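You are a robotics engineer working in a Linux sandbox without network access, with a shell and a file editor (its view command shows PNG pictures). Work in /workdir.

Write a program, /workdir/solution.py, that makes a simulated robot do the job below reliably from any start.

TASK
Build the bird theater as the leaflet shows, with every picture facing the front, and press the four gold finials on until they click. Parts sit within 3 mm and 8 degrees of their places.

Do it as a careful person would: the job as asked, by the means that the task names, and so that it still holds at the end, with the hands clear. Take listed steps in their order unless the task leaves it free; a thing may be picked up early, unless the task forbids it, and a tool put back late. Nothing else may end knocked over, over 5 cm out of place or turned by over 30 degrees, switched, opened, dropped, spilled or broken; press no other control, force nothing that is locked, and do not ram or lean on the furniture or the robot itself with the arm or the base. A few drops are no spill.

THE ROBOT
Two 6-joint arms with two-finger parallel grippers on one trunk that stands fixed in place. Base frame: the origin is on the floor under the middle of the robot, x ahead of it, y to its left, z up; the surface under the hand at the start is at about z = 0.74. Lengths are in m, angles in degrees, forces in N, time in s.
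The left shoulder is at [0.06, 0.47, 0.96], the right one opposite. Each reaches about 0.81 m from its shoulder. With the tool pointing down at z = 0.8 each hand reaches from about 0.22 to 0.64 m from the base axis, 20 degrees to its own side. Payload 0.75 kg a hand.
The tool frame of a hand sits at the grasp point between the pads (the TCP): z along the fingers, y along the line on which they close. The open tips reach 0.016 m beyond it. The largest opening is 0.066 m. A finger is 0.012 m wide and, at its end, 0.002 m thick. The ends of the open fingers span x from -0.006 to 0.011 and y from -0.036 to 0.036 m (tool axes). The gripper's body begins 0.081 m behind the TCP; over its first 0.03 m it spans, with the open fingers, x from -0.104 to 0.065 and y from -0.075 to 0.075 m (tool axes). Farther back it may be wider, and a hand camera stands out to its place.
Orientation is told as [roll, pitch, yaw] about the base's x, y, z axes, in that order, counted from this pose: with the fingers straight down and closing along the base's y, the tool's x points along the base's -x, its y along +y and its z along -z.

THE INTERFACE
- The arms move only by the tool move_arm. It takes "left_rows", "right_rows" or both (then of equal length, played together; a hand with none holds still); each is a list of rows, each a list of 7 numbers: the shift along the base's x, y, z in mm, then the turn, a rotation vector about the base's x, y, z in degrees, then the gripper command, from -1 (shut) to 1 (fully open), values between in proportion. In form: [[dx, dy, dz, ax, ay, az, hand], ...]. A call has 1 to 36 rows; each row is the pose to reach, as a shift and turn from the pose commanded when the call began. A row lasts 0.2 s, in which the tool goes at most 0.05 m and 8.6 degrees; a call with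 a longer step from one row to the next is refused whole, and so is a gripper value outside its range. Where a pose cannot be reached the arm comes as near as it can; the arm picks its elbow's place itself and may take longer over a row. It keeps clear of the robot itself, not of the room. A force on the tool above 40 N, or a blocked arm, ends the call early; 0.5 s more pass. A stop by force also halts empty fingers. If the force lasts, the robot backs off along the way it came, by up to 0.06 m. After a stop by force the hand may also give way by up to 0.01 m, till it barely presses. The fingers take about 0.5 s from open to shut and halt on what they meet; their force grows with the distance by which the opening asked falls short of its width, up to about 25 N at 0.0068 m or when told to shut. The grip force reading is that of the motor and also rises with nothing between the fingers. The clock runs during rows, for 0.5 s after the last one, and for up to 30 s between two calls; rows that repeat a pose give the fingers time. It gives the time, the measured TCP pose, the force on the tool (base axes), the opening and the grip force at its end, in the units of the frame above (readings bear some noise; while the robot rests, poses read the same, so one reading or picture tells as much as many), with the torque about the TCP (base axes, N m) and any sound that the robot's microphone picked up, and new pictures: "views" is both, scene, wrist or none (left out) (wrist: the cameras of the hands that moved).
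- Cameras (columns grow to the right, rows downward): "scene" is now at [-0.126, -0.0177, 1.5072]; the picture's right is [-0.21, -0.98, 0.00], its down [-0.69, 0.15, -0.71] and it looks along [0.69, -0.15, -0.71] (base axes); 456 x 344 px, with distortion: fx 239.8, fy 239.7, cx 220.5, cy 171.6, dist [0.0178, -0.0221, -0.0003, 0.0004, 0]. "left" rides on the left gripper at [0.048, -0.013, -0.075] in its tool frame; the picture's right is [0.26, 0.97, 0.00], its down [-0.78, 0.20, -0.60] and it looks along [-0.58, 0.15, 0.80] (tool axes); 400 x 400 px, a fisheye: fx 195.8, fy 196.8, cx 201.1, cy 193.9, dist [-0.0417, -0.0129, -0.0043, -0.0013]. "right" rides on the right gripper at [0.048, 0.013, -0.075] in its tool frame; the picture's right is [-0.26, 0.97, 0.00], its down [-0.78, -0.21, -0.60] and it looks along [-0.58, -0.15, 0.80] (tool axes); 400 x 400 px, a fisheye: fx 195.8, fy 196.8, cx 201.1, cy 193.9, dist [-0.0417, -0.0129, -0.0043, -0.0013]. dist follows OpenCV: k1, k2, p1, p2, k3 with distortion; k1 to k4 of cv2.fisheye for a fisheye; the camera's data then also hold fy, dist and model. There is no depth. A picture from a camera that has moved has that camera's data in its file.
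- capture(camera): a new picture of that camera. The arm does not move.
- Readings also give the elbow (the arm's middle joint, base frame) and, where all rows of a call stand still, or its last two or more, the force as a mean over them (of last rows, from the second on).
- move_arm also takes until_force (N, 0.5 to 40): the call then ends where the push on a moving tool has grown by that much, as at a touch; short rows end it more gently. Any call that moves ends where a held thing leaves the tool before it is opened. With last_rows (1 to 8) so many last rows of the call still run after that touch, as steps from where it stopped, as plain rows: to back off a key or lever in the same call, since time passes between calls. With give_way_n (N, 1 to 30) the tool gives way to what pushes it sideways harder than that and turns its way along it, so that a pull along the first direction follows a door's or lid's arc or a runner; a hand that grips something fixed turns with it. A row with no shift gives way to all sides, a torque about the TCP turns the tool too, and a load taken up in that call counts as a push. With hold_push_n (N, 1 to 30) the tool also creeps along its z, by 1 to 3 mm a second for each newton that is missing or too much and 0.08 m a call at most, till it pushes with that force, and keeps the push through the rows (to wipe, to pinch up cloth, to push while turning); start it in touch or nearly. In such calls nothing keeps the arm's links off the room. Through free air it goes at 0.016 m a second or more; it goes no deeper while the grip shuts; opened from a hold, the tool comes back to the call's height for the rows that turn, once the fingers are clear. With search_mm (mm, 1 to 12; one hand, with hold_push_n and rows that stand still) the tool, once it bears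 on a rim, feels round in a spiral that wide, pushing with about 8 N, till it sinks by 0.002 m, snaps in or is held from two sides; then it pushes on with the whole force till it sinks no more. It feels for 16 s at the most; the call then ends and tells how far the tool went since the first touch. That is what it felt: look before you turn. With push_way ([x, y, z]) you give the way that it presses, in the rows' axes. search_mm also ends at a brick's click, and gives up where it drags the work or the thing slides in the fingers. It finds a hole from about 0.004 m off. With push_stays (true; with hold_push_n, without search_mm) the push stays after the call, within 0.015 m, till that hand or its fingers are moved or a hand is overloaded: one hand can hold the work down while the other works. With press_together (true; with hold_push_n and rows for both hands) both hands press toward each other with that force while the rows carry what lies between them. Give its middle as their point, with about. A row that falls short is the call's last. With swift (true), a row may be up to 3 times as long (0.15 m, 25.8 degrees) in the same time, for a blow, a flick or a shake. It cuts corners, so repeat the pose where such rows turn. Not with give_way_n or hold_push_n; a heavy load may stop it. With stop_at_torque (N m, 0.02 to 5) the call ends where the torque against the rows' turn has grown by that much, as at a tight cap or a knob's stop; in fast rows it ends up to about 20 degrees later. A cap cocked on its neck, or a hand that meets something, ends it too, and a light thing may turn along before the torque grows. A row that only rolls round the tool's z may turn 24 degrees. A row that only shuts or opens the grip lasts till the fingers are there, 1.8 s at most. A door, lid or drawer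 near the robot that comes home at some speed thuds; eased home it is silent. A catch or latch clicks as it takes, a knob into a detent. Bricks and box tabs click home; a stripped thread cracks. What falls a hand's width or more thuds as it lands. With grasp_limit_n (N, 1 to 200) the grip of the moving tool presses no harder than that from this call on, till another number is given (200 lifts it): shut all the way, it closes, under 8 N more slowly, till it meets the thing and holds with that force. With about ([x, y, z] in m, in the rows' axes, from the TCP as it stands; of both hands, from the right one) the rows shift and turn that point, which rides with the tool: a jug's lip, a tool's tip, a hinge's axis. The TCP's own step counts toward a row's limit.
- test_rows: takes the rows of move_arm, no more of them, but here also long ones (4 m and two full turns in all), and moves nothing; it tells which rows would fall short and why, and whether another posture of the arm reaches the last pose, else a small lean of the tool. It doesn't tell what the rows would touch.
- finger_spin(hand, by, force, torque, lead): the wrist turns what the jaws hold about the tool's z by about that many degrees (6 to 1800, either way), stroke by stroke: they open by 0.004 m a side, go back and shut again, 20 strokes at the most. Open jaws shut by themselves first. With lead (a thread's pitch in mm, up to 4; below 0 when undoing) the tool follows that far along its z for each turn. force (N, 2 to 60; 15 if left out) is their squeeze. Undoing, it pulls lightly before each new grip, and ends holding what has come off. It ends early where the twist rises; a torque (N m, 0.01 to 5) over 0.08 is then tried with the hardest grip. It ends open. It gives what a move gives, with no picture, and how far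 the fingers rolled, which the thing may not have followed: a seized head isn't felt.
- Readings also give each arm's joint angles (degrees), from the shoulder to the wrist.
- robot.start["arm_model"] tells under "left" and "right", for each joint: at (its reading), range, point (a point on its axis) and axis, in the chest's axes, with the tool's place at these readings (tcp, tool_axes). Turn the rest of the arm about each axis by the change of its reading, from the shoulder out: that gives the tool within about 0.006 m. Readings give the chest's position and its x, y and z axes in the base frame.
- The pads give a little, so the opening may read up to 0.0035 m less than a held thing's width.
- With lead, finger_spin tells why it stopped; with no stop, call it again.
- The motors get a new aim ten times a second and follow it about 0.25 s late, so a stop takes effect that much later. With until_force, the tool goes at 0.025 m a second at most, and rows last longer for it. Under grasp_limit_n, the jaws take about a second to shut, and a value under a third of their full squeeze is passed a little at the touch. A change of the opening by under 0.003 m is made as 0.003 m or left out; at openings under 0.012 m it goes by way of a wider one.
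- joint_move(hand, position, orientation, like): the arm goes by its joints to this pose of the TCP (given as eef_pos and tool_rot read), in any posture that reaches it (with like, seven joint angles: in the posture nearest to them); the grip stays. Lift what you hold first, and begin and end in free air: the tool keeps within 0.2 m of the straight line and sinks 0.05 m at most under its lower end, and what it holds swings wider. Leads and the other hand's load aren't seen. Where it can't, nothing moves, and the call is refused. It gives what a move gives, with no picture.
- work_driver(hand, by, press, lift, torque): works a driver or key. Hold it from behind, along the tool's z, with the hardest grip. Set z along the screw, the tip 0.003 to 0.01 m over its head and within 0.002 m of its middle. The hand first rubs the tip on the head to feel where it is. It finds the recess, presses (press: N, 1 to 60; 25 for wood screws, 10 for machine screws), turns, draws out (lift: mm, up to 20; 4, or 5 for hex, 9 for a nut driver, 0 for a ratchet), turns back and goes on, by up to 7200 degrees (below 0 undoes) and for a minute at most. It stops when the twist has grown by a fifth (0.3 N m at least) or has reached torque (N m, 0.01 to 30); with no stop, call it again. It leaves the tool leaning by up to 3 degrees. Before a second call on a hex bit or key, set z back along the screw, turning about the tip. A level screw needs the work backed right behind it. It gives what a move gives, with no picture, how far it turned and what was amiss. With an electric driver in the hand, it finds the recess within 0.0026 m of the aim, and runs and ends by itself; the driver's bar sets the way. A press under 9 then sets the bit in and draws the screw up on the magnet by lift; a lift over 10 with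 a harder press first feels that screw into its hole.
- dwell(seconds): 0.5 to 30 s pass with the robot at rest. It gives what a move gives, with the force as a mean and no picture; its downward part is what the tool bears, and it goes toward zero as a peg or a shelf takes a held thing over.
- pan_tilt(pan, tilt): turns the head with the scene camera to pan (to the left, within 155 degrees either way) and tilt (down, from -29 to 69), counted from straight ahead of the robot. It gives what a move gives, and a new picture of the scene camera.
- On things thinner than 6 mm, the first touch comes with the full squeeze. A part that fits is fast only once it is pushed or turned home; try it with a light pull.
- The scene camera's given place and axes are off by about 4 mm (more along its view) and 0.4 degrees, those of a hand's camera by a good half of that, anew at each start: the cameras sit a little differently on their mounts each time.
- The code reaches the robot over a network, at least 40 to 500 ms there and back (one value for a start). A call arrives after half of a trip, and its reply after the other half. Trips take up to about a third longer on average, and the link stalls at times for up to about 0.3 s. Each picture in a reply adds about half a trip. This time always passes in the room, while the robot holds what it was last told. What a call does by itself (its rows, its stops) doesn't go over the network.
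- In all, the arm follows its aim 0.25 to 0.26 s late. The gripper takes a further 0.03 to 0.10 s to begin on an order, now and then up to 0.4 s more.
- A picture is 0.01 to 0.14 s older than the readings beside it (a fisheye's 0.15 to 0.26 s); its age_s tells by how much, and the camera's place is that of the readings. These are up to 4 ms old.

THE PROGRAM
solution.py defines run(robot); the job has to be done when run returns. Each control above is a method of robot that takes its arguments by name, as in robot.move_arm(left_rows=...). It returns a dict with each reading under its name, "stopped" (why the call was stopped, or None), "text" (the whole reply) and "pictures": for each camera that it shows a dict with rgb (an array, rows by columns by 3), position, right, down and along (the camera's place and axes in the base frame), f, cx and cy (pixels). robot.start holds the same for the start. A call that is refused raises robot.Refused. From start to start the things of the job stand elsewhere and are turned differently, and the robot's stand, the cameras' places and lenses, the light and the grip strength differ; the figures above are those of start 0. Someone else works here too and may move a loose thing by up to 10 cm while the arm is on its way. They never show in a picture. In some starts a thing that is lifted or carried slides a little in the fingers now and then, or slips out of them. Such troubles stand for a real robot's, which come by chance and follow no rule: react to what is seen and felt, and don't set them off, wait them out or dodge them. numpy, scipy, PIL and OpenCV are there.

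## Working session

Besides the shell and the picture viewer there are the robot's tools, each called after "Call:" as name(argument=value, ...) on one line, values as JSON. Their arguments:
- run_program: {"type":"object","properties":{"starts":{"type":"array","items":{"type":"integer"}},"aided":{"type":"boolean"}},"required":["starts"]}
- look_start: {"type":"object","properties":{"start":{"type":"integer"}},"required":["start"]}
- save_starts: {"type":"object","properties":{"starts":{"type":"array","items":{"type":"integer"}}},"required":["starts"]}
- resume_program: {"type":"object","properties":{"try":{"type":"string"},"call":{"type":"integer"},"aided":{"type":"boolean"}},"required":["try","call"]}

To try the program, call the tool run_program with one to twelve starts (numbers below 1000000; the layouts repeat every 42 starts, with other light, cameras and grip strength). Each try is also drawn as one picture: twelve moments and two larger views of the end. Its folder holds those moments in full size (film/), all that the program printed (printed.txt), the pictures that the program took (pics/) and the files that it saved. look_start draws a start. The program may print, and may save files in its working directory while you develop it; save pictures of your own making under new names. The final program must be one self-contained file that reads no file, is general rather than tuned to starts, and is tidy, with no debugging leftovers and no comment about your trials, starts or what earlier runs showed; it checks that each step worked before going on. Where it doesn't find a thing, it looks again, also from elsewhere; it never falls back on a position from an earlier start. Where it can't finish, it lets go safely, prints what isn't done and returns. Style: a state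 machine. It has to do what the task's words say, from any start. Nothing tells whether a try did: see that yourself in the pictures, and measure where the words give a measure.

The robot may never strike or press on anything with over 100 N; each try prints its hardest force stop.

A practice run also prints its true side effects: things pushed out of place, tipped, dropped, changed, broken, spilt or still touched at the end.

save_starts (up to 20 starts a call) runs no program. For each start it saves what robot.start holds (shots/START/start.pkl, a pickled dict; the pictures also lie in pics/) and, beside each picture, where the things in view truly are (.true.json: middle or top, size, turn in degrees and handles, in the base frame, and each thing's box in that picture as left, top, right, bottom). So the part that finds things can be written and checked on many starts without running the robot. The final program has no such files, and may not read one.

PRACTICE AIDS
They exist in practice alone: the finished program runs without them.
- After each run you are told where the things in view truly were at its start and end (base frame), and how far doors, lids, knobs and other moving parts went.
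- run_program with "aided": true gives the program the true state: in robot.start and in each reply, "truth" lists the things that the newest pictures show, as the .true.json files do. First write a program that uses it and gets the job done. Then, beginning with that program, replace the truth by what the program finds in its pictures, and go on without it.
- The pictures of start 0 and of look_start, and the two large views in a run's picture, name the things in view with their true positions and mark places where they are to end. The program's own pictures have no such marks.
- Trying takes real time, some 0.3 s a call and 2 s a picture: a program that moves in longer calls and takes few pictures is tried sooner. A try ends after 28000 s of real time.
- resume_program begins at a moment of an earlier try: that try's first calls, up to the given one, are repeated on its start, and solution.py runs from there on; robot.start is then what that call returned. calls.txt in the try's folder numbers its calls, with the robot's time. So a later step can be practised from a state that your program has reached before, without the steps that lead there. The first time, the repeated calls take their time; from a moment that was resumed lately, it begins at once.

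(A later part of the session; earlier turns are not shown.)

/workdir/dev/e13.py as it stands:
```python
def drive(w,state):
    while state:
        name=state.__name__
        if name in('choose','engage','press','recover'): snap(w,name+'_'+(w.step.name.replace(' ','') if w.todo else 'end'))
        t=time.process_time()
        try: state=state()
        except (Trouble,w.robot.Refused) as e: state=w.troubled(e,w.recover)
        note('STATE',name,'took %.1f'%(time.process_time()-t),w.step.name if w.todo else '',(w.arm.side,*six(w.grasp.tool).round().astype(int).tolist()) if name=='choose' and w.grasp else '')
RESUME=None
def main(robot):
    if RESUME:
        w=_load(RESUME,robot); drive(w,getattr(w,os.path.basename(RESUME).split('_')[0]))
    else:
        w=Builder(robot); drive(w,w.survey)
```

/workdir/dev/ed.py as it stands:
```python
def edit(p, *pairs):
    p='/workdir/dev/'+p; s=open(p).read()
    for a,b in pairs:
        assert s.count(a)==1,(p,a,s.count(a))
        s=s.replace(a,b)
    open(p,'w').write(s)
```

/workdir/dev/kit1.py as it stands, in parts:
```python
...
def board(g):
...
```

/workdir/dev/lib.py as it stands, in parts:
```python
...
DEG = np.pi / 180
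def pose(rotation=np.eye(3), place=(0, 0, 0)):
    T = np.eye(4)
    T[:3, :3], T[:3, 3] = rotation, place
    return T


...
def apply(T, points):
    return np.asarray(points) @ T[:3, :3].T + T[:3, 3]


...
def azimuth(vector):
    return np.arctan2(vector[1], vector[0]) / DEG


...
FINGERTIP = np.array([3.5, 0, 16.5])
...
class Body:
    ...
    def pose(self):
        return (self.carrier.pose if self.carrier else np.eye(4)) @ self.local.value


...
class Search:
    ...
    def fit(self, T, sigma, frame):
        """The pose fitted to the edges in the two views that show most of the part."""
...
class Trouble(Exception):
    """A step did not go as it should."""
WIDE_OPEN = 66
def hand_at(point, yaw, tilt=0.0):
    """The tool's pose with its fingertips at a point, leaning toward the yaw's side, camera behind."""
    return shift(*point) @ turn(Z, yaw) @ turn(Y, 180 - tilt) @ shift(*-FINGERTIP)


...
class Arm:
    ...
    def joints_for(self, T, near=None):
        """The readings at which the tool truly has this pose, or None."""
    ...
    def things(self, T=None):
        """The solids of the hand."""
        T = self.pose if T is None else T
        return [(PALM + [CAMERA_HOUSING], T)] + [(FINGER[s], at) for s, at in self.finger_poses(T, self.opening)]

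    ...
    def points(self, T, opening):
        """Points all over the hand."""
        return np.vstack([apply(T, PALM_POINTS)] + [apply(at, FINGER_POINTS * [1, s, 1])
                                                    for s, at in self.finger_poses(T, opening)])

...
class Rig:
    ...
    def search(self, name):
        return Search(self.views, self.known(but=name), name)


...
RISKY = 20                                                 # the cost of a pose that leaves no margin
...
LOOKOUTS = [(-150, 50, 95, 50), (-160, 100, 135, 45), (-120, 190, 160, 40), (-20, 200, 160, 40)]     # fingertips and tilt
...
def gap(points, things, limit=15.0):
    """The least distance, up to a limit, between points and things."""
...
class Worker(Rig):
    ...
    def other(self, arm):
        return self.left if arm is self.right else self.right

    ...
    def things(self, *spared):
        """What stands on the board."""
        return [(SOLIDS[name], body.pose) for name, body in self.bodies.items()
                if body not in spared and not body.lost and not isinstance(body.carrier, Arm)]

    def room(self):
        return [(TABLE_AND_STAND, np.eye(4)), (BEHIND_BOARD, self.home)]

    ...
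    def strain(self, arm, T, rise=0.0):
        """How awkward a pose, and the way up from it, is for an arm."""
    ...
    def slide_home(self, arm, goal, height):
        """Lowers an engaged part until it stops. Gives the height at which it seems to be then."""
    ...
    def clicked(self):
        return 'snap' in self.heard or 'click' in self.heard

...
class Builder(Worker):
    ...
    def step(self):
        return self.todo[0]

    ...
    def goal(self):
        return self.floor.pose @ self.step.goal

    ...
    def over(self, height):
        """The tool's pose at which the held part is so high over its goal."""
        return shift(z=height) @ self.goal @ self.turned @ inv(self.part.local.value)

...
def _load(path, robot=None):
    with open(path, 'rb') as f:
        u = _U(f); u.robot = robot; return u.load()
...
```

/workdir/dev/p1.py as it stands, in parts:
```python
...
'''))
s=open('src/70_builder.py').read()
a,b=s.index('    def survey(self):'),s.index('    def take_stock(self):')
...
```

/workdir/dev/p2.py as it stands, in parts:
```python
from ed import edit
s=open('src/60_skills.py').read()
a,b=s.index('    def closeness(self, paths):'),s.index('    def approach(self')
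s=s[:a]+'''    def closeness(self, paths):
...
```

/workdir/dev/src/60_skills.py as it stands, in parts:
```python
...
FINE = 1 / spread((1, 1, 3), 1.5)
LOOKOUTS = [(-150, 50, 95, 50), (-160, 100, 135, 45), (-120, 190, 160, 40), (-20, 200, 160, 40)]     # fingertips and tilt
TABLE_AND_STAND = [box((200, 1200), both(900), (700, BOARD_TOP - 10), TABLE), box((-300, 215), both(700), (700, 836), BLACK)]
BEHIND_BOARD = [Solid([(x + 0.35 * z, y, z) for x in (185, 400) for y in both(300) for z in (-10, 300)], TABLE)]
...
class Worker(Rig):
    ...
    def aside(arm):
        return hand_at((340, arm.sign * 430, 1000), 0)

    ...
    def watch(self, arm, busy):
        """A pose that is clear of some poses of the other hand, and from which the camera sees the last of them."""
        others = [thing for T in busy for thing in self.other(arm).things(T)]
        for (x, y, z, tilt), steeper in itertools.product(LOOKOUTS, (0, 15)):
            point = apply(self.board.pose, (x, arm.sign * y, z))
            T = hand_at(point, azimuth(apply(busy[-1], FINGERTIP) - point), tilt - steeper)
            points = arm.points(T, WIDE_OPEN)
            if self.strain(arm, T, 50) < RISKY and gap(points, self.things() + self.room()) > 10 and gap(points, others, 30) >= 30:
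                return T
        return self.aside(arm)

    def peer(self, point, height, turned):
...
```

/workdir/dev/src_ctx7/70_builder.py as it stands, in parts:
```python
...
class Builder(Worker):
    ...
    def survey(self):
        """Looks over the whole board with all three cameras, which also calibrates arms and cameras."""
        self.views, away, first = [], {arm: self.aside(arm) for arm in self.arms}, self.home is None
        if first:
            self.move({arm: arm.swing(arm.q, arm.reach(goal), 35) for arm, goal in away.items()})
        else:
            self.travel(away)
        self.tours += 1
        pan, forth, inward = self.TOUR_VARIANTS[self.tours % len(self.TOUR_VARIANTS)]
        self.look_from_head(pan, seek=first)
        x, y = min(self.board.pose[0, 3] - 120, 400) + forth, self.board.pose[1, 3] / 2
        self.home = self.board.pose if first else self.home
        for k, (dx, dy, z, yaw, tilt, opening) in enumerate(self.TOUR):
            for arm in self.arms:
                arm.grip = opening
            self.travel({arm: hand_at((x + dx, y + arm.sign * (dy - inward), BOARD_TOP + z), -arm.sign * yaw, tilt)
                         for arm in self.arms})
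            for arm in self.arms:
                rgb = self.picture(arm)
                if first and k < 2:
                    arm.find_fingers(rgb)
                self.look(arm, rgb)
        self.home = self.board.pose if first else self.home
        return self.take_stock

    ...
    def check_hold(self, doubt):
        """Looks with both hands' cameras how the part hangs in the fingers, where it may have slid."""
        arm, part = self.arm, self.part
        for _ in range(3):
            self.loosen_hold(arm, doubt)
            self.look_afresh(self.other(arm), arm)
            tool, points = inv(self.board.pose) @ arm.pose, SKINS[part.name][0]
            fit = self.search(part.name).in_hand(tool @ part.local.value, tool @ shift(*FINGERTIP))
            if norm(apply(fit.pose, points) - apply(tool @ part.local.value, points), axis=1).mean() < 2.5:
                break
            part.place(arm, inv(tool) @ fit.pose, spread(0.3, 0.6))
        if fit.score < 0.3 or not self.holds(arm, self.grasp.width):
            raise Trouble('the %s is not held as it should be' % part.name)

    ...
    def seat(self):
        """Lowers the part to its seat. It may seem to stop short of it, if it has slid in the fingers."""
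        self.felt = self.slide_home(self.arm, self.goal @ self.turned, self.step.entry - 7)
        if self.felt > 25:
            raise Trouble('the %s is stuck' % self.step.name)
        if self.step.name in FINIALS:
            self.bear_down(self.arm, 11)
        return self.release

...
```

```bash
cd /workdir/dev; export OMP_NUM_THREADS=1; cat > t41.py <<'E'
from lib import *
from lib import _load
import glob,sys
for a in sys.argv[1:]:
    r,n=a.split(':'); w=_load(sorted(glob.glob('/workdir/runs/0*_start%s/snap/engage_*_%s.pkl'%(r,n)))[-1]); arm=w.other(w.arm); busy=[w.over(w.step.entry+25),w.over(0)]
    print(a,w.arm.side,'board',w.board.pose[:2,3].round(),'goal',w.step.goal[:2,3],'tool z',busy[0][:3,2],'x',busy[0][:3,0])
    others=[t for T in busy for t in w.arm.things(T)]; out=[]
    for (x, y, z, tilt), steeper in itertools.product(LOOKOUTS, (0, 15)):
        point = apply(w.board.pose, (x, arm.sign * y, z)); T = hand_at(point, azimuth(apply(busy[-1], FINGERTIP) - point), tilt - steeper); points = arm.points(T, WIDE_OPEN); q=arm.joints_for(T)
        out.append('%.0f%s/%d/%d'%(w.strain(arm, T, 50),'' if q is None or w.strain(arm,T,50)<20 else (q/DEG).round()[2:], gap(points, w.things() + w.room()), gap(points, others, 30)))
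    print('    ',' '.join(out))
E
python3 t41.py 129:405 132:418 138:459 146:388 147:397 152:438 146:472 122:478
```

```text
129:405 right board [ 421. -129.] goal [-55.  67.] tool z [-0.   -0.01 -1.  ] x [-0.5  -0.87  0.01]
     2/15/22 2/15/0 0/15/23 0/15/0 21[119. -10.  14.  12.]/15/30 0/15/17 0/15/5 0/15/-11
132:418 right board [ 400. -107.] goal [-55.  67.] tool z [-0.   -0.01 -1.  ] x [-0.26 -0.97  0.01]
     1/12/20 1/15/-3 0/15/28 0/15/-1 21[124.  -2.  14.  10.]/15/27 0/15/1 0/15/9 0/15/-11
138:459 right board [ 423. -131.] goal [-55.  67.] tool z [-0.   -0.01 -1.  ] x [-0.71 -0.71  0.01]
     2/15/29 2/15/1 0/15/19 0/15/0 21[119. -11.  14.  16.]/15/30 0/15/17 0/15/9 0/15/-8
146:388 right board [ 399. -107.] goal [-55.  67.] tool z [-0.01 -0.02 -1.  ] x [-0.5  -0.87  0.02]
     0/11/22 1/14/-1 0/15/23 0/15/-1 21[126.  -8.  12.   9.]/15/30 0/15/16 0/15/5 0/15/-11
147:397 right board [ 394. -107.] goal [-55.  67.] tool z [-0.02 -0.04 -1.  ] x [-0.5  -0.86  0.04]
     1/9/24 1/12/0 0/15/23 0/15/-2 21[126.  -0.  13.   2.]/15/30 0/15/15 0/15/4 0/15/-12
152:438 right board [ 399. -107.] goal [-55.  67.] tool z [-0.01 -0.03 -1.  ] x [-0.5  -0.87  0.03]
     1/11/24 1/14/0 0/15/23 0/15/-1 21[125.  -2.  15.  11.]/15/30 0/15/16 0/15/6 0/15/-10
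146:472 right board [ 399. -107.] goal [-55. -67.] tool z [ 0.68 -0.68 -0.26] x [-0.18  0.18 -0.97]
     28[106. -90. -22.  71.]/5/-32 0/5/-33 21[116.  62.  13. -74.]/15/-26 0/15/-31 1/15/30 0/15/30 0/15/30 0/15/30
122:478 right board [ 427. -135.] goal [-55. -67.] tool z [ 0.33 -0.58 -0.74] x [ 0.36 -0.64  0.67]
     1/15/-6 0/15/-31 21[107.  46.  13. -55.]/15/8 0/15/-19 0/15/30 0/15/14 0/15/30 0/15/30
```

```bash
cd /workdir/dev; export OMP_NUM_THREADS=1; python3 - <<'E'
from ed import edit
edit('src/60_skills.py',('''        others = [thing for T in busy for thing in self.other(arm).things(T)]
        for (x, y, z, tilt), steeper in itertools.product(LOOKOUTS, (0, 15)):
            point = apply(self.board.pose, (x, arm.sign * y, z))
            T = hand_at(point, azimuth(apply(busy[-1], FINGERTIP) - point), tilt - steeper)
            points = arm.points(T, WIDE_OPEN)
            if self.strain(arm, T, 50) < RISKY and gap(points, self.things() + self.room()) > 10 and gap(points, others, 30) >= 30:
                return T
        return self.aside(arm)
''','''        other, target = self.other(arm), apply(busy[-1], FINGERTIP)
        for (x, y, z, tilt), steeper in itertools.product(LOOKOUTS, (0, 15)):
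            point = apply(self.board.pose, (x, arm.sign * y, z))
            T = hand_at(point, azimuth(target - point), tilt - steeper)
            points, sight = arm.points(T, WIDE_OPEN), np.linspace(target, (T @ arm.camera.local.value)[:3, 3], 30)[7:]
            if (self.strain(arm, T, 50) < RISKY and gap(points, self.things() + self.room()) > 10
                    and all(gap(points, other.things(at), 30) >= 30 for at in busy) and gap(sight, other.things(busy[-1])) > 0):
                return T
        return self.aside(arm)
'''),('''LOOKOUTS = [(-150, 50, 95, 50), (-160, 100, 135, 45), (-120, 190, 160, 40), (-20, 200, 160, 40)]     # fingertips and tilt
''','''LOOKOUTS = [(-150, 50, 95, 50), (-160, 100, 135, 45), (-170, 30, 105, 50),      # a watching hand's fingertips and tilt
            (-120, 190, 160, 40), (-20, 200, 160, 40), (-140, 240, 150, 40), (60, 220, 150, 40)]
'''))
E
./mk e13.py; python3 t42.py
```

```text
brown  old [2788. 3100. 3642. 3720.] {'1': 3, '0': 21} new [2681. 2730. 3502. 3653.] {'1': 7, '0': 17}
fern old [174. 223. 304. 306.] {'1': 3, '0': 21} new [170. 180. 278. 284.] {'1': 4, '0': 15, '0s': 5}
finial old [ 0.  0.  0. 72.] {'1': 10, 'A': 11, '0': 75, '3': 4} new [ 9. 52. 82. 99.] {'1': 7, '0': 61, '4': 6, '1s': 12, '0s': 5, '5s': 8, '3': 1}
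flower old [275. 321. 407. 418.] {'1': 3, '0': 21} new [386. 399. 410. 420.] {'0s': 3, '0': 21}
green  old [2837. 3126. 3554. 3582.] {'1': 3, '0': 21} new [2882. 3521. 3566. 3595.] {'0s': 2, '0': 21, '1': 1}
red ca old [2629. 3038. 3340. 3458.] {'1': 3, '0': 23} new [2494. 2552. 2640. 3626.] {'1': 9, '0': 17}
robin old [204. 232. 295. 300.] {'1': 3, '0': 21} new [202. 281. 290. 298.] {'0s': 1, '0': 21, '1': 2}
roof old [803. 820. 843. 856.] {'1': 3, '0': 21} new [829. 836. 863. 878.] {'1': 3, '0': 21}
sky ca old [3427. 3753. 4213. 4256.] {'1': 3, '0': 21} new [4169. 4199. 4237. 4287.] {'0s': 3, '0': 21}
wall 1 old [1596. 1622. 1795. 1924.] {'1': 3, '0': 21} new [3008. 3079. 3355. 3684.] {'1s': 2, '0s': 16, '1': 6}
wall 2 old [1729. 1806. 1917. 1990.] {'1': 3, '0': 22} new [3069. 3099. 3362. 3396.] {'1': 4, '0': 16, '0s': 5}
yellow old [2827. 3132. 3621. 3642.] {'1': 3, '0': 21} new [2795. 3111. 3596. 3625.] {'1': 3, '0': 20, '0s': 1}
[(0, 9, 'A', '4', '137', '512'), (0, 15, 'A', '4', '146', '472'), (0, 16, 'A', '4', '139', '489'), (0, 16, 'A', '4', '155', '453'), (37, 36, '1', '1', '147', '425'), (58, 37, '0', '1', '146', '431'), (63, 39, '0', '1', '150', '420'), (56, 39, '0', '1', '152', '478'), (0, 49, '3', '4', '122', '478'), (77, 51, '0', '1', '144', '409'), (56, 52, '0', '0s', '132', '458'), (59, 56, '1', '1', '149', '455'), (207, 59, '0', '5s', '138', '459'), (67, 59, '0', '0', '138', '500')]
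```

```bash
cd /workdir/dev; export OMP_NUM_THREADS=1; python3 - <<'E'
from ed import edit
edit('src/60_skills.py',('''LOOKOUTS = [(-150, 50, 95, 50), (-160, 100, 135, 45), (-170, 30, 105, 50),      # a watching hand's fingertips and tilt
            (-120, 190, 160, 40), (-20, 200, 160, 40), (-140, 240, 150, 40), (60, 220, 150, 40)]
''','''# The fingertips' x, y and z on the board and the tilt of a hand that watches the other one
LOOKOUTS = [(-150, 50, 95, 50), (-160, 100, 135, 45), (-120, 190, 160, 40), (-20, 200, 160, 40), (-140, 240, 150, 40)]
'''))
E
grep -v " look \|SNAP\|stops so far" ../runs/025_start106/out.txt | awk -F'[][ ]' '$2>=510 && $2<=537' | cut -c1-150; python3 - <<'E'
import re,glob,numpy as np
A=[]
for r in sorted(glob.glob('/workdir/runs/02[56]_start*')):
    last=None
    for l in open(r+'/out.txt'):
        m=re.search(r'guide \d+ to \S+ \[(.*?)\]',l)
        if m: last=[float(v) for v in m[1].split()]
        if 'STATE seat' in l: A.append((l.split()[-2][:4] if 'finial' in l or 'wall' in l or 'card' in l else l.split()[-1],np.hypot(*last[:2]),last[2],r[-3:]))
for k in sorted({a[0] for a in A}):
    v=np.array([a[1:3] for a in A if a[0]==k]); print(k,len(v),'xy',np.percentile(v[:,0],[50,90,98,100]).round(1),'z',np.percentile(v[:,1],[0,2,50,98,100]).round(1))
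E
```

```text
[511 1317s] STATE fetch took 1.0 finial 4 
[514 1324s]   FITS 0.73 0.65 0.72 0.64 0.30 0.25 0.71 0.68
[514 1324s]   HOLD finial 4 [-0.3 -0.2 -1.4 -0.2 -2.1 -0. ] err -1.1 2.0 -2.1
[514 1324s] STATE carry took 5.2 finial 4 
[517 1332s]   REFIT 0.75 0.72 0.76 0.68 0.16 0.19 0.81 0.73
[519 1332s]   FITS 0.82 0.78 0.80 0.63 0.16 0.20 0.66 0.81
[519 1332s]   HOLD finial 4 [-0.3  0.1 -4.4 -0.1  2.7  0.1] BADERR -1.9 2.1 -5.9
[523 1352s]   guide 7 to 8.5 [-0.96 -0.41  9.31 -0.03 -0.02  0.21] [-0.5, -0.2, 0.5] 15.2
[524 1360s]   guide 31 to 8.5 [-1.19  0.12  8.06  0.14 -0.11 -0.17] [4.7, 3.5, -2.6] 15.2
[525 1362s]   guide 4 to 4.0 [-1.    0.36  6.8  -0.02 -0.08  0.05] [-2.0, -3.1, 5.6] 15.2
[525 1362s] STATE engage took 9.9 finial 4 
[526 1365s]   guide 4 to -2.0 [ 0.99 -1.27  6.76 -0.52 -0.72 -0.05] [0.7, -2.3, 9.0] 15.2
[527 1372s]   guide 31 to 4.3 [ 0.36 -1.28  6.8  -0.18 -0.36  0.1 ] [5.4, 3.9, -1.8] 15.2
[528 1375s]   guide 6 to -0.2 [ 0.57 -1.5   6.52 -0.38 -0.55 -0.16] [1.4, -2.1, 9.0] 15.2
[532 1382s]   PRESS False calls 3 [[0.9, 1.1, 12.7]]
[532 1382s] STATE seat took 0.2 finial 4 
[533 1383s]   REPLY None ['heard: thud']
[534 1386s] STATE release took 0.0 finial 4 
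[536 1386s]   FITS -0.35 -0.35 -0.34
[536 1386s] TROUBLE 1 the finial 4 is not in its place
[536 1386s] STATE check took 1.8 finial 4 
brow 24 xy [1.3 2.1 3.  3.4] z [0.1 0.1 0.8 1.8 2.2]
fern 24 xy [0.7 1.2 1.4 1.5] z [-0.4 -0.4 -0.1  0.4  0.4]
fini 97 xy [1.3 2.  2.4 2.7] z [-0.4 -0.   1.6  3.   6.5]
flower 24 xy [0.8 1.3 1.7 1.8] z [-0.6 -0.6 -0.2  1.6  2.7]
gree 24 xy [1.1 2.2 2.8 3. ] z [-0.8 -0.6  0.1  0.8  0.9]
red 26 xy [1.6 2.  2.5 2.7] z [-0.3 -0.2  0.3  1.2  1.8]
robin 24 xy [0.8 1.3 2.2 2.7] z [-1.9 -1.7 -0.6  2.2  4.4]
roof 24 xy [0.5 1.2 1.4 1.5] z [-0.6 -0.5 -0.1  0.4  0.5]
sky 24 xy [1.3 1.9 2.6 3. ] z [-0.6 -0.5 -0.   0.3  0.4]
wall 49 xy [0.9 1.5 1.9 2. ] z [-0.4 -0.4  0.2 47.1 59.7]
yell 24 xy [1.4 2.  2.4 2.5] z [-0.6 -0.3  0.5  1.2  1.2]
```

```bash
cd /workdir/dev; export OMP_NUM_THREADS=1; python3 - <<'E'
from ed import edit
edit('src/70_builder.py',('''        """Lowers the part to its seat. It may seem to stop short of it, if it has slid in the fingers."""
        self.felt = self.slide_home(self.arm, self.goal @ self.turned, self.step.entry - 7)
        if self.felt > 25:
            raise Trouble('the %s is stuck' % self.step.name)
''','''        """Lowers the part to its seat. If it stops short, it is not let go but put in anew."""
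        self.felt = self.slide_home(self.arm, self.goal @ self.turned, self.step.entry - 7)
        if self.felt > 4 + 1.5 * self.troubles and not self.clicked():
            raise Trouble('the %s stops short of its seat' % self.step.name)
'''),('''        if fit.score < 0.3 or not self.holds''','''        if fit.score < (0.17 if self.troubles else 0.3) or not self.holds'''),
('''        self.home = self.board.pose if first else self.home
        for k, (dx''','''        self.home = self.board.pose if first else self.home
        for k, (dx'''))
E
grep -n "self.home" src/*.py; grep -B12 "STATE seat.*robin" ../runs/02[56]*/out.txt | grep "guide" | awk '{ if ($0 ~ /to -2.0/) print }' | cut -c9-120 | sort -k9 | awk '{print}' | grep " [34]\.[0-9]* " | head -4; cat src/10_geometry.py
```

```text
src/60_skills.py:37:        self.home, self.considered = None, {}
src/60_skills.py:55:        return [(TABLE_AND_STAND, np.eye(4)), (BEHIND_BOARD, self.home)]
src/60_skills.py:145:        x = self.home[0, 3]
src/70_builder.py:47:        self.views, away, first = [], {arm: self.aside(arm) for arm in self.arms}, self.home is None
src/70_builder.py:56:        self.home = self.board.pose if first else self.home
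src/70_builder.py:67:        self.home = self.board.pose if first else self.home
src/70_builder.py:381:        goal = shift(x=-8) @ self.home
src/70_builder.py:397:        return None if self.home is None else self.put_back
026_start150/out.txt-[79 230s]   guide 3 to -2.0 [ 2.06  1.24  4.36  0.38 -0.35  0.01] [-1.0, -4.0, 10.8] 2.0
"""Builds the bird theater.

Every picture is compared with a drawing of the kit. One Kalman filter turns the offsets between
drawn and seen edges into the poses of the parts and into the errors of the arms and cameras. A
state machine works through the leaflet on top of that. Lengths are in mm.
"""
import itertools
from collections import namedtuple

import cv2
import numpy as np
from scipy.spatial import ConvexHull
from scipy.spatial.transform import Rotation

# ---------------------------------------------------------------------------------------------
# Poses: 4 x 4 matrices. A twist is a shift followed by a rotation vector.
# ---------------------------------------------------------------------------------------------
X, Y, Z = np.eye(3)
DEG = np.pi / 180


def pose(rotation=np.eye(3), place=(0, 0, 0)):
    T = np.eye(4)
    T[:3, :3], T[:3, 3] = rotation, place
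    return T


def shift(x=0.0, y=0.0, z=0.0):
    return pose(place=(x, y, z))


def turn(axis, degrees):
    return pose(cv2.Rodrigues(np.asarray(axis, float) * degrees * DEG)[0])


def inv(T):
    return pose(T[:3, :3].T, -T[:3, :3].T @ T[:3, 3])


def apply(T, points):
    return np.asarray(points) @ T[:3, :3].T + T[:3, 3]


def exp(twist):
    return pose(cv2.Rodrigues(np.array(twist[3:], float))[0], twist[:3])


def log(T):
    return np.r_[T[:3, 3], Rotation.from_matrix(T[:3, :3]).as_rotvec()]


def adjoint(T):
    A = np.zeros((6, 6))
    A[:3, :3] = A[3:, 3:] = T[:3, :3]
    A[:3, 3:] = np.cross(T[:3, 3], T[:3, :3].T).T
    return A


def difference(start, end):
    """The shift and the turn, both in the outer frame's axes, that lead from one pose to another."""
    return np.r_[end[:3, 3] - start[:3, 3], log(end @ inv(start))[3:]]


def displaced(T, change):
    return pose(exp(change)[:3, :3] @ T[:3, :3], T[:3, 3] + change[:3])


def azimuth(vector):
    return np.arctan2(vector[1], vector[0]) / DEG


def heading(T):
    return azimuth(T[:, 0])


def spread(mm, degrees):
    """Standard deviations of a pose; each argument is one number or one for each axis."""
    return np.r_[np.ones(3) * mm, np.ones(3) * degrees * DEG]


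norm = np.linalg.norm

# ---------------------------------------------------------------------------------------------
# Arm kinematics, counted from the shoulder
# ---------------------------------------------------------------------------------------------
SHOULDER = {'left': shift(60, 470, 960), 'right': shift(60, -470, 960)}
JOINT_SIGNS = {'left': np.array([-1, 1, 1, -1, 1, -1]), 'right': np.ones(6)}
JOINT_RANGE = np.array([[-170, -100, 5, -170, -100, -170], [170, 68, 172, 170, 122, 170]]) * DEG
UPPER_ARM, FOREARM, WRIST_TO_TCP = np.array([59.5, 0, 300]), 300, 199.7
LINKS = [(Z, shift()), (Y, shift()), (Y, shift(*UPPER_ARM) @ turn(Y, -90)),
         (X, shift(FOREARM)), (Y, shift()), (X, shift())]
FLANGE = shift(WRIST_TO_TCP) @ turn(Y, 90)
MASSES = {1: (0.8, UPPER_ARM / 2), 2: (0.75, X * FOREARM / 2), 5: (0.9, X * 80)}


def forward(q):
    """The tool's pose, the twist of each joint and the weight's torque on it (N m)."""
    T, twists, load = np.eye(4), np.zeros((6, 6)), np.zeros(6)
    for j, (axis, link) in enumerate(LINKS):
        T = T @ link @ turn(axis, q[j] / DEG)
        w = T[:3, :3] @ axis
        twists[:, j] = np.r_[np.cross(T[:3, 3], w), w]
        if j in MASSES:
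            mass, middle = MASSES[j]
            rise = twists[2] + np.cross(twists[3:].T, apply(T, middle))[:, 2]
            load -= mass * 9.81e-3 * rise
    return T @ FLANGE, twists, load


def forearm_pose(q):
    return turn(Z, q[0] / DEG) @ turn(Y, q[1] / DEG) @ LINKS[2][1] @ turn(Y, q[2] / DEG)


def inverse(T, near):
    """The joint angles nearest to the given ones that reach a pose, or None."""
    flange = T @ inv(FLANGE)
    x, y, z = flange[:3, 3]
    upper, crank = norm(UPPER_ARM), np.arctan2(UPPER_ARM[0], UPPER_ARM[2])
    cosine = (x * x + y * y + z * z - upper ** 2 - FOREARM ** 2) / (2 * upper * FOREARM)
    if abs(cosine) > 1:
        return None
    bend = np.arccos(cosine)
    q1, q3 = np.arctan2(y, x), bend + crank
    q2 = np.arctan2(np.hypot(x, y), z) - np.arctan2(FOREARM * np.sin(bend), upper + FOREARM * cosine) - crank
    M = inv(turn(Z, q1 / DEG) @ turn(Y, (q2 + q3) / DEG - 90)) @ flange
    options = [np.array([q1, q2, q3, np.arctan2(s * M[1, 0], -s * M[2, 0]), s * np.arccos(np.clip(M[0, 0], -1, 1)),
                         np.arctan2(s * M[0, 1], s * M[0, 2])]) for s in (1, -1)]
    return min(options, key=lambda q: np.abs(q - near).sum())


def tool_jacobian(T, twists):
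    """How the joints shift the TCP and turn the tool, in the shoulder's axes."""
    return adjoint(shift(*-T[:3, 3])) @ twists
```

```bash
cd /workdir/dev; export OMP_NUM_THREADS=1; ./mk e13.py
```

```text
(no output)
```

Call:
run_program(starts=[182,183,187,198,199,200,203,204,205,207,208,209], aided=true)

```text
start 182: the program ran to its end; ended at 1333 s after 568 calls; force stops 0; side effects: none; picture: runs/027_start182/film.png
truly, at the start (base frame, m): grooved wall middle [0.716, 0.32, 0.793], turned -180.0 degrees; grooved wall middle [0.525, -0.314, 0.793], turned 90.0 degrees; sky card middle [0.69, 0.185, 0.796], turned -90.0 degrees; green hedge card middle [0.63, 0.32, 0.796], turned -90.0 degrees; yellow leaf card middle [0.585, 0.185, 0.796], turned -90.0 degrees; brown leaf card middle [0.505, 0.32, 0.796], turned -90.0 degrees; red curtain card middle [0.479, 0.185, 0.797], turned -90.0 degrees; robin cutout middle [0.485, -0.114, 0.785], turned -90.0 degrees; purple flower cutout middle [0.485, -0.175, 0.78], turned -90.0 degrees; fern cutout middle [0.485, -0.235, 0.778], turned -90.0 degrees; theater roof middle [0.66, -0.18, 0.761], turned -90.0 degrees; gold finial middle [0.542, -0.091, 0.758], turned 84.0 degrees; gold finial middle [0.541, -0.167, 0.758], turned -77.0 degrees; gold finial middle [0.547, -0.201, 0.761], turned -90.0 degrees; gold finial middle [0.537, -0.258, 0.758], turned -69.0 degrees; theater floor middle [0.595, 0.02, 0.807], turned -90.0 degrees
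truly, at the end (base frame, m): grooved wall middle [0.584, 0.083, 0.807], turned -90.0 degrees; grooved wall middle [0.583, -0.05, 0.807], turned 90.0 degrees; yellow leaf card middle [0.584, 0.015, 0.806], turned -90.0 degrees; brown leaf card middle [0.563, 0.016, 0.806], turned -90.0 degrees; red curtain card middle [0.542, 0.015, 0.806], turned -90.0 degrees; theater roof middle [0.584, 0.017, 0.861], turned -90.0 degrees; gold finial middle [0.529, 0.084, 0.865], turned 158.0 degrees; gold finial middle [0.528, -0.05, 0.865], turned -110.0 degrees; gold finial middle [0.639, 0.083, 0.865], turned -125.0 degrees; gold finial middle [0.638, -0.051, 0.865], turned -99.0 degrees

start 183: the program ran to its end; ended at 1454 s after 529 calls; force stops 0; side effects: none; picture: runs/027_start183/film.png
truly, at the start (base frame, m): grooved wall middle [0.566, 0.37, 0.793], turned -180.0 degrees; grooved wall middle [0.375, -0.264, 0.793], turned 90.0 degrees; sky card middle [0.54, 0.235, 0.796], turned -90.0 degrees; green hedge card middle [0.48, 0.37, 0.796], turned -90.0 degrees; yellow leaf card middle [0.435, 0.235, 0.796], turned -90.0 degrees; brown leaf card middle [0.355, 0.37, 0.796], turned -90.0 degrees; red curtain card middle [0.329, 0.235, 0.797], turned -90.0 degrees; robin cutout middle [0.335, -0.064, 0.785], turned -90.0 degrees; purple flower cutout middle [0.335, -0.125, 0.78], turned -90.0 degrees; fern cutout middle [0.335, -0.185, 0.778], turned -90.0 degrees; theater roof middle [0.533, -0.222, 0.761], turned 94.0 degrees; gold finial middle [0.377, -0.038, 0.758], turned -102.0 degrees; gold finial middle [0.397, -0.103, 0.761], turned -90.0 degrees; gold finial middle [0.379, -0.156, 0.758], turned 108.0 degrees;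 gold finial middle [0.392, -0.218, 0.758], turned -21.0 degrees; theater floor middle [0.445, 0.07, 0.807], turned -90.0 degrees
truly, at the end (base frame, m): grooved wall middle [0.434, 0.134, 0.807], turned -91.0 degrees; grooved wall middle [0.433, 0.001, 0.807], turned 90.0 degrees; brown leaf card middle [0.412, 0.068, 0.806], turned -91.0 degrees; red curtain card middle [0.392, 0.067, 0.806], turned -91.0 degrees; fern cutout middle [0.402, 0.038, 0.778], turned -90.0 degrees; theater roof middle [0.433, 0.067, 0.861], turned 89.0 degrees; gold finial middle [0.378, 0.001, 0.865], turned -72.0 degrees; gold finial middle [0.489, 0.134, 0.865], turned -150.0 degrees; gold finial middle [0.379, 0.135, 0.865], turned 130.0 degrees; gold finial middle [0.488, 0.0, 0.865], turned -37.0 degrees

start 187: the program ran to its end; ended at 1248 s after 517 calls; force stops 0; side effects: none; picture: runs/027_start187/film.png
truly, at the start (base frame, m): grooved wall middle [0.666, 0.27, 0.793], turned -180.0 degrees; grooved wall middle [0.475, -0.364, 0.793], turned 90.0 degrees; sky card middle [0.64, 0.135, 0.796], turned -90.0 degrees; green hedge card middle [0.58, 0.27, 0.796], turned -90.0 degrees; yellow leaf card middle [0.535, 0.135, 0.796], turned -90.0 degrees; brown leaf card middle [0.455, 0.27, 0.796], turned -90.0 degrees; red curtain card middle [0.429, 0.135, 0.797], turned -90.0 degrees; robin cutout middle [0.435, -0.164, 0.785], turned -90.0 degrees; purple flower cutout middle [0.435, -0.225, 0.78], turned -90.0 degrees; fern cutout middle [0.435, -0.285, 0.778], turned -90.0 degrees; theater roof middle [0.61, -0.23, 0.761], turned -90.0 degrees; gold finial middle [0.495, -0.14, 0.758], turned 31.0 degrees; gold finial middle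 [0.505, -0.185, 0.758], turned 53.0 degrees; gold finial middle [0.497, -0.251, 0.761], turned -90.0 degrees; gold finial middle [0.497, -0.299, 0.761], turned -90.0 degrees; theater floor middle [0.545, -0.03, 0.807], turned -90.0 degrees
truly, at the end (base frame, m): grooved wall middle [0.533, 0.037, 0.807], turned -90.0 degrees; grooved wall middle [0.532, -0.095, 0.807], turned 90.0 degrees; yellow leaf card middle [0.533, -0.029, 0.806], turned -90.0 degrees; brown leaf card middle [0.512, -0.029, 0.806], turned -90.0 degrees; red curtain card middle [0.49, -0.029, 0.806], turned -90.0 degrees; fern cutout middle [0.501, -0.058, 0.778], turned -90.0 degrees; theater roof middle [0.533, -0.029, 0.861], turned -90.0 degrees; gold finial middle [0.477, -0.096, 0.865], turned -115.0 degrees; gold finial middle [0.587, -0.096, 0.865], turned -80.0 degrees; gold finial middle [0.588, 0.038, 0.865], turned -3.0 degrees; gold finial middle [0.478, 0.038, 0.865], turned -52.0 degrees

start 198: the program ran to its end; ended at 1243 s after 515 calls; force stops 0; side effects: none; picture: runs/027_start198/film.png
truly, at the start (base frame, m): grooved wall middle [0.516, 0.22, 0.793], turned -180.0 degrees; grooved wall middle [0.325, -0.414, 0.793], turned 90.0 degrees; sky card middle [0.49, 0.085, 0.796], turned -90.0 degrees; green hedge card middle [0.43, 0.22, 0.796], turned -90.0 degrees; yellow leaf card middle [0.385, 0.085, 0.796], turned -90.0 degrees; brown leaf card middle [0.305, 0.22, 0.796], turned -90.0 degrees; red curtain card middle [0.279, 0.085, 0.797], turned -90.0 degrees; robin cutout middle [0.285, -0.214, 0.785], turned -90.0 degrees; purple flower cutout middle [0.285, -0.275, 0.78], turned -90.0 degrees; fern cutout middle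 [0.285, -0.335, 0.778], turned -90.0 degrees; theater roof middle [0.46, -0.28, 0.761], turned -90.0 degrees; gold finial middle [0.347, -0.205, 0.761], turned -90.0 degrees; gold finial middle [0.347, -0.253, 0.761], turned -90.0 degrees; gold finial middle [0.347, -0.301, 0.761], turned -90.0 degrees; gold finial middle [0.359, -0.361, 0.758], turned 4.0 degrees; theater floor middle [0.395, -0.08, 0.807], turned -90.0 degrees
truly, at the end (base frame, m): grooved wall middle [0.387, -0.01, 0.807], turned -90.0 degrees; grooved wall middle [0.388, -0.142, 0.807], turned 90.0 degrees; brown leaf card middle [0.367, -0.076, 0.806], turned -90.0 degrees; red curtain card middle [0.346, -0.077, 0.806], turned -90.0 degrees; fern cutout middle [0.356, -0.105, 0.778], turned -90.0 degrees; theater roof middle [0.388, -0.075, 0.861], turned -90.0 degrees; gold finial middle [0.442, -0.008, 0.865], turned -144.0 degrees; gold finial middle [0.332, -0.009, 0.865], turned -32.0 degrees; gold finial middle [0.443, -0.142, 0.865], turned -67.0 degrees; gold finial middle [0.333, -0.143, 0.865], turned -99.0 degrees; theater floor middle [0.387, -0.075, 0.807], turned -90.0 degrees

start 199: the program ran to its end; ended at 1268 s after 510 calls; force stops 0; side effects: none; picture: runs/027_start199/film.png
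truly, at the start (base frame, m): grooved wall middle [0.666, 0.17, 0.793], turned -180.0 degrees; grooved wall middle [0.475, -0.464, 0.793], turned 90.0 degrees; sky card middle [0.64, 0.035, 0.796], turned -90.0 degrees; green hedge card middle [0.58, 0.17, 0.796], turned -90.0 degrees; yellow leaf card middle [0.535, 0.035, 0.796], turned -90.0 degrees; brown leaf card middle [0.455, 0.17, 0.796], turned -90.0 degrees; red curtain card middle [0.429, 0.035, 0.797], turned -90.0 degrees; robin cutout middle [0.435, -0.264, 0.785], turned -90.0 degrees; purple flower cutout middle [0.435, -0.325, 0.78], turned -90.0 degrees; fern cutout middle [0.435, -0.385, 0.778], turned -90.0 degrees; theater roof middle [0.61, -0.33, 0.761], turned -90.0 degrees; gold finial middle [0.483, -0.253, 0.758], turned -78.0 degrees; gold finial middle [0.497, -0.303, 0.761], turned -90.0 degrees; gold finial middle [0.497, -0.351, 0.761], turned -90.0 degrees; gold finial middle [0.497, -0.399, 0.761], turned -90.0 degrees; theater floor middle [0.545, -0.13, 0.807], turned -90.0 degrees
truly, at the end (base frame, m): grooved wall middle [0.534, -0.062, 0.807], turned -90.0 degrees; grooved wall middle [0.534, -0.194, 0.807], turned 90.0 degrees; yellow leaf card middle [0.534, -0.129, 0.806], turned -90.0 degrees; brown leaf card middle [0.513, -0.128, 0.806], turned -90.0 degrees; red curtain card middle [0.493, -0.129, 0.806], turned -90.0 degrees; theater roof middle [0.534, -0.127, 0.861], turned -90.0 degrees; gold finial middle [0.479, -0.194, 0.865], turned -159.0 degrees; gold finial middle [0.479, -0.06, 0.865], turned -69.0 degrees; gold finial middle [0.589, -0.194, 0.865], turned -76.0 degrees; folded yellow t-shirt middle [0.186, 0.734, 0.77], turned 1.0 degrees; folded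 yellow t-shirt middle [0.192, 0.74, 0.75], turned -1.0 degrees; theater floor middle [0.534, -0.127, 0.807], turned -90.0 degrees; theater project board middle [0.534, -0.128, 0.755], turned -90.0 degrees

start 200: the program ran to its end; ended at 1154 s after 521 calls; force stops 0; side effects: none; picture: runs/027_start200/film.png
truly, at the start (base frame, m): grooved wall middle [0.566, 0.37, 0.793], turned -180.0 degrees; grooved wall middle [0.375, -0.264, 0.793], turned 90.0 degrees; sky card middle [0.54, 0.235, 0.796], turned -90.0 degrees; green hedge card middle [0.48, 0.37, 0.796], turned -90.0 degrees; yellow leaf card middle [0.435, 0.235, 0.796], turned -90.0 degrees; brown leaf card middle [0.355, 0.37, 0.796], turned -90.0 degrees; red curtain card middle [0.329, 0.235, 0.797], turned -90.0 degrees; robin cutout middle [0.335, -0.064, 0.785], turned -90.0 degrees; purple flower cutout middle [0.335, -0.125, 0.78], turned -90.0 degrees; fern cutout middle [0.335, -0.185, 0.778], turned -90.0 degrees; theater roof middle [0.51, -0.13, 0.761], turned -90.0 degrees; gold finial middle [0.397, -0.055, 0.761], turned -90.0 degrees; gold finial middle [0.397, -0.103, 0.761], turned -90.0 degrees; gold finial middle [0.397, -0.151, 0.761], turned -90.0 degrees; gold finial middle [0.397, -0.199, 0.761], turned -90.0 degrees; theater floor middle [0.445, 0.07, 0.807], turned -90.0 degrees
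truly, at the end (base frame, m): grooved wall middle [0.432, 0.134, 0.807], turned -90.0 degrees; grooved wall middle [0.432, 0.001, 0.807], turned 90.0 degrees; brown leaf card middle [0.411, 0.067, 0.806], turned -90.0 degrees; red curtain card middle [0.39, 0.067, 0.806], turned -90.0 degrees; fern cutout middle [0.401, 0.038, 0.778], turned -90.0 degrees; theater roof middle [0.433, 0.068, 0.861], turned -90.0 degrees; gold finial middle [0.487, 0.135, 0.865], turned -154.0 degrees; gold finial middle [0.377, 0.135, 0.865], turned -69.0 degrees; gold finial middle [0.487, 0.001, 0.865], turned -82.0 degrees; gold finial middle [0.377, 0.001, 0.865], turned -70.0 degrees

start 203: the program ran to its end; ended at 1313 s after 514 calls; force stops 0; side effects: none; picture: runs/027_start203/film.png
truly, at the start (base frame, m): grooved wall middle [0.516, 0.32, 0.793], turned -180.0 degrees; grooved wall middle [0.325, -0.314, 0.793], turned 90.0 degrees; sky card middle [0.49, 0.185, 0.796], turned -90.0 degrees; green hedge card middle [0.43, 0.32, 0.796], turned -90.0 degrees; yellow leaf card middle [0.385, 0.185, 0.796], turned -90.0 degrees; brown leaf card middle [0.305, 0.32, 0.796], turned -90.0 degrees; red curtain card middle [0.279, 0.185, 0.797], turned -90.0 degrees; robin cutout middle [0.285, -0.114, 0.785], turned -90.0 degrees; purple flower cutout middle [0.285, -0.175, 0.78], turned -90.0 degrees; fern cutout middle [0.285, -0.235, 0.778], turned -90.0 degrees; theater roof middle [0.46, -0.18, 0.761], turned -90.0 degrees; gold finial middle [0.332, -0.099, 0.758], turned -180.0 degrees; gold finial middle [0.351, -0.168, 0.758], turned -97.0 degrees; gold finial middle [0.347, -0.201, 0.761], turned -90.0 degrees; gold finial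 middle [0.347, -0.249, 0.761], turned -90.0 degrees; theater floor middle [0.395, 0.02, 0.807], turned -90.0 degrees
truly, at the end (base frame, m): grooved wall middle [0.388, 0.082, 0.807], turned -90.0 degrees; grooved wall middle [0.388, -0.051, 0.807], turned 90.0 degrees; brown leaf card middle [0.367, 0.015, 0.806], turned -90.0 degrees; red curtain card middle [0.347, 0.015, 0.806], turned -90.0 degrees; theater roof middle [0.388, 0.016, 0.861], turned -90.0 degrees; gold finial middle [0.333, -0.051, 0.865], turned 7.0 degrees; gold finial middle [0.443, -0.052, 0.865], turned -81.0 degrees; gold finial middle [0.443, 0.082, 0.865], turned -145.0 degrees; gold finial middle [0.333, 0.083, 0.865], turned -112.0 degrees
Trouble: a finial is gone

start 204: the program ran to its end; ended at 1492 s after 552 calls; force stops 0; side effects: none; picture: runs/027_start204/film.png
truly, at the start (base frame, m): grooved wall middle [0.516, 0.37, 0.793], turned -180.0 degrees; grooved wall middle [0.325, -0.264, 0.793], turned 90.0 degrees; sky card middle [0.49, 0.235, 0.796], turned -90.0 degrees; green hedge card middle [0.43, 0.37, 0.796], turned -90.0 degrees; yellow leaf card middle [0.385, 0.235, 0.796], turned -90.0 degrees; brown leaf card middle [0.305, 0.37, 0.796], turned -90.0 degrees; red curtain card middle [0.279, 0.235, 0.797], turned -90.0 degrees; robin cutout middle [0.285, -0.064, 0.785], turned -90.0 degrees; purple flower cutout middle [0.285, -0.125, 0.78], turned -90.0 degrees; fern cutout middle [0.285, -0.185, 0.778], turned -90.0 degrees; theater roof middle [0.46, -0.13, 0.761], turned -90.0 degrees; gold finial middle [0.349, -0.065, 0.758], turned 54.0 degrees; gold finial middle [0.347, -0.103, 0.761], turned -90.0 degrees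; gold finial middle [0.347, -0.151, 0.761], turned -90.0 degrees; gold finial middle [0.347, -0.199, 0.761], turned -90.0 degrees; theater floor middle [0.395, 0.07, 0.807], turned -90.0 degrees
truly, at the end (base frame, m): grooved wall middle [0.388, 0.131, 0.807], turned -90.0 degrees; grooved wall middle [0.388, -0.001, 0.807], turned 90.0 degrees; brown leaf card middle [0.367, 0.065, 0.806], turned -90.0 degrees; red curtain card middle [0.347, 0.064, 0.806], turned -90.0 degrees; theater roof middle [0.387, 0.065, 0.861], turned -90.0 degrees; gold finial middle [0.332, -0.002, 0.865], turned -55.0 degrees; gold finial middle [0.332, 0.132, 0.865], turned -57.0 degrees; gold finial middle [0.442, -0.002, 0.865], turned -65.0 degrees; theater floor middle [0.387, 0.065, 0.807], turned -90.0 degrees
Trouble: the red card stops short of its seat

start 205: the program ran to its end; ended at 1230 s after 538 calls; force stops 0; side effects: none; picture: runs/027_start205/film.png
truly, at the start (base frame, m): grooved wall middle [0.666, 0.22, 0.793], turned -180.0 degrees; grooved wall middle [0.475, -0.414, 0.793], turned 90.0 degrees; sky card middle [0.64, 0.085, 0.796], turned -90.0 degrees; green hedge card middle [0.58, 0.22, 0.796], turned -90.0 degrees; yellow leaf card middle [0.535, 0.085, 0.796], turned -90.0 degrees; brown leaf card middle [0.455, 0.22, 0.796], turned -90.0 degrees; red curtain card middle [0.429, 0.085, 0.797], turned -90.0 degrees; robin cutout middle [0.435, -0.214, 0.785], turned -90.0 degrees; purple flower cutout middle [0.435, -0.275, 0.78], turned -90.0 degrees; fern cutout middle [0.435, -0.335, 0.778], turned -90.0 degrees; theater roof middle [0.61, -0.28, 0.761], turned -90.0 degrees; gold finial middle [0.497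, -0.205, 0.761], turned -90.0 degrees; gold finial middle [0.499, -0.268, 0.758], turned 140.0 degrees; gold finial middle [0.497, -0.301, 0.761], turned -90.0 degrees; gold finial middle [0.497, -0.349, 0.761], turned -90.0 degrees; theater floor middle [0.545, -0.08, 0.807], turned -90.0 degrees
truly, at the end (base frame, m): grooved wall middle [0.533, -0.013, 0.807], turned -90.0 degrees; grooved wall middle [0.532, -0.146, 0.807], turned 90.0 degrees; yellow leaf card middle [0.533, -0.08, 0.806], turned -90.0 degrees; brown leaf card middle [0.512, -0.08, 0.806], turned -90.0 degrees; red curtain card middle [0.491, -0.079, 0.806], turned -90.0 degrees; fern cutout middle [0.501, -0.109, 0.778], turned -90.0 degrees; theater roof middle [0.533, -0.079, 0.861], turned -90.0 degrees; gold finial middle [0.588, -0.012, 0.865], turned -158.0 degrees; gold finial middle [0.478, -0.146, 0.865], turned -112.0 degrees; gold finial middle [0.478, -0.012, 0.865], turned -81.0 degrees; gold finial middle [0.588, -0.146, 0.865], turned -79.0 degrees

start 207: the program ran to its end; ended at 1211 s after 521 calls; force stops 0; side effects: none; picture: runs/027_start207/film.png
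truly, at the start (base frame, m): grooved wall middle [0.566, 0.27, 0.793], turned -180.0 degrees; grooved wall middle [0.375, -0.364, 0.793], turned 90.0 degrees; sky card middle [0.54, 0.135, 0.796], turned -90.0 degrees; green hedge card middle [0.48, 0.27, 0.796], turned -90.0 degrees; yellow leaf card middle [0.435, 0.135, 0.796], turned -90.0 degrees; brown leaf card middle [0.355, 0.27, 0.796], turned -90.0 degrees; red curtain card middle [0.329, 0.135, 0.797], turned -90.0 degrees; robin cutout middle [0.335, -0.164, 0.785], turned -90.0 degrees; purple flower cutout middle [0.335, -0.225, 0.78], turned -90.0 degrees; fern cutout middle [0.335, -0.285, 0.778], turned -90.0 degrees; theater roof middle [0.51, -0.23, 0.761], turned -90.0 degrees; gold finial middle [0.397, -0.155, 0.761], turned -90.0 degrees; gold finial middle [0.397, -0.203, 0.761], turned -90.0 degrees; gold finial middle [0.392, -0.266, 0.758], turned 157.0 degrees; gold finial middle [0.397, -0.299, 0.761], turned -90.0 degrees; theater floor middle [0.445, -0.03, 0.807], turned -90.0 degrees
truly, at the end (base frame, m): grooved wall middle [0.433, 0.035, 0.807], turned -90.0 degrees; grooved wall middle [0.432, -0.097, 0.807], turned 90.0 degrees; brown leaf card middle [0.411, -0.031, 0.806], turned -90.0 degrees; red curtain card middle [0.391, -0.031, 0.806], turned -90.0 degrees; theater roof middle [0.432, -0.03, 0.861], turned -90.0 degrees; gold finial middle [0.487, 0.036, 0.865], turned -145.0 degrees; gold finial middle [0.377, 0.037, 0.865], turned -30.0 degrees; gold finial middle [0.376, -0.097, 0.865], turned -21.0 degrees; gold finial middle [0.486, -0.098, 0.865], turned -104.0 degrees

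start 208: the program ran to its end; ended at 1253 s after 517 calls; force stops 0; side effects: none; picture: runs/027_start208/film.png
truly, at the start (base frame, m): grooved wall middle [0.666, 0.32, 0.793], turned -180.0 degrees; grooved wall middle [0.475, -0.314, 0.793], turned 90.0 degrees; sky card middle [0.64, 0.185, 0.796], turned -90.0 degrees; green hedge card middle [0.58, 0.32, 0.796], turned -90.0 degrees; yellow leaf card middle [0.535, 0.185, 0.796], turned -90.0 degrees; brown leaf card middle [0.455, 0.32, 0.796], turned -90.0 degrees; red curtain card middle [0.429, 0.185, 0.797], turned -90.0 degrees; robin cutout middle [0.435, -0.114, 0.785], turned -90.0 degrees; purple flower cutout middle [0.435, -0.175, 0.78], turned -90.0 degrees; fern cutout middle [0.435, -0.235, 0.778], turned -90.0 degrees; theater roof middle [0.61, -0.18, 0.761], turned -90.0 degrees; gold finial middle [0.497, -0.105, 0.761], turned -90.0 degrees; gold finial middle [0.497, -0.153, 0.761], turned -90.0 degrees; gold finial middle [0.497, -0.201, 0.761], turned -90.0 degrees; theater floor middle [0.545, 0.02, 0.807], turned -90.0 degrees; theater project board middle [0.545, 0.02, 0.755], turned -90.0 degrees
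truly, at the end (base frame, m): grooved wall middle [0.535, 0.084, 0.807], turned -90.0 degrees; grooved wall middle [0.534, -0.048, 0.807], turned 90.0 degrees; yellow leaf card middle [0.534, 0.017, 0.806], turned -90.0 degrees; brown leaf card middle [0.513, 0.017, 0.806], turned -90.0 degrees; red curtain card middle [0.493, 0.017, 0.806], turned -90.0 degrees; theater roof middle [0.535, 0.019, 0.861], turned -90.0 degrees; gold finial middle [0.59, 0.085, 0.865], turned -149.0 degrees; gold finial middle [0.48, 0.086, 0.865], turned -66.0 degrees; gold finial middle [0.589, -0.049, 0.865], turned -80.0 degrees; gold finial middle [0.479, -0.048, 0.865], turned -22.0 degrees
Trouble: the finial 1 is not held as it should be

start 209: the program ran to its end; ended at 1298 s after 549 calls; force stops 0; side effects: none; picture: runs/027_start209/film.png
truly, at the start (base frame, m): grooved wall middle [0.566, 0.37, 0.793], turned -180.0 degrees; grooved wall middle [0.375, -0.264, 0.793], turned 90.0 degrees; sky card middle [0.54, 0.235, 0.796], turned -90.0 degrees; green hedge card middle [0.48, 0.37, 0.796], turned -90.0 degrees; yellow leaf card middle [0.435, 0.235, 0.796], turned -90.0 degrees; brown leaf card middle [0.355, 0.37, 0.796], turned -90.0 degrees; red curtain card middle [0.329, 0.235, 0.797], turned -90.0 degrees; robin cutout middle [0.335, -0.064, 0.785], turned -90.0 degrees; purple flower cutout middle [0.335, -0.125, 0.78], turned -90.0 degrees; fern cutout middle [0.335, -0.185, 0.778], turned -90.0 degrees; theater roof middle [0.51, -0.13, 0.761], turned -90.0 degrees; gold finial middle [0.402, -0.062, 0.758], turned -32.0 degrees; gold finial middle [0.397, -0.103, 0.761], turned -90.0 degrees; gold finial middle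 [0.397, -0.151, 0.761], turned -90.0 degrees; gold finial middle [0.397, -0.199, 0.761], turned -90.0 degrees; theater floor middle [0.445, 0.07, 0.807], turned -90.0 degrees
truly, at the end (base frame, m): grooved wall middle [0.433, 0.134, 0.807], turned -90.0 degrees; grooved wall middle [0.432, 0.002, 0.807], turned 90.0 degrees; brown leaf card middle [0.412, 0.069, 0.806], turned -90.0 degrees; red curtain card middle [0.391, 0.068, 0.806], turned -90.0 degrees; theater roof middle [0.433, 0.069, 0.861], turned -90.0 degrees; gold finial middle [0.377, 0.002, 0.865], turned -70.0 degrees; gold finial middle [0.378, 0.136, 0.865], turned -67.0 degrees; gold finial middle [0.487, 0.001, 0.865], turned -82.0 degrees
```

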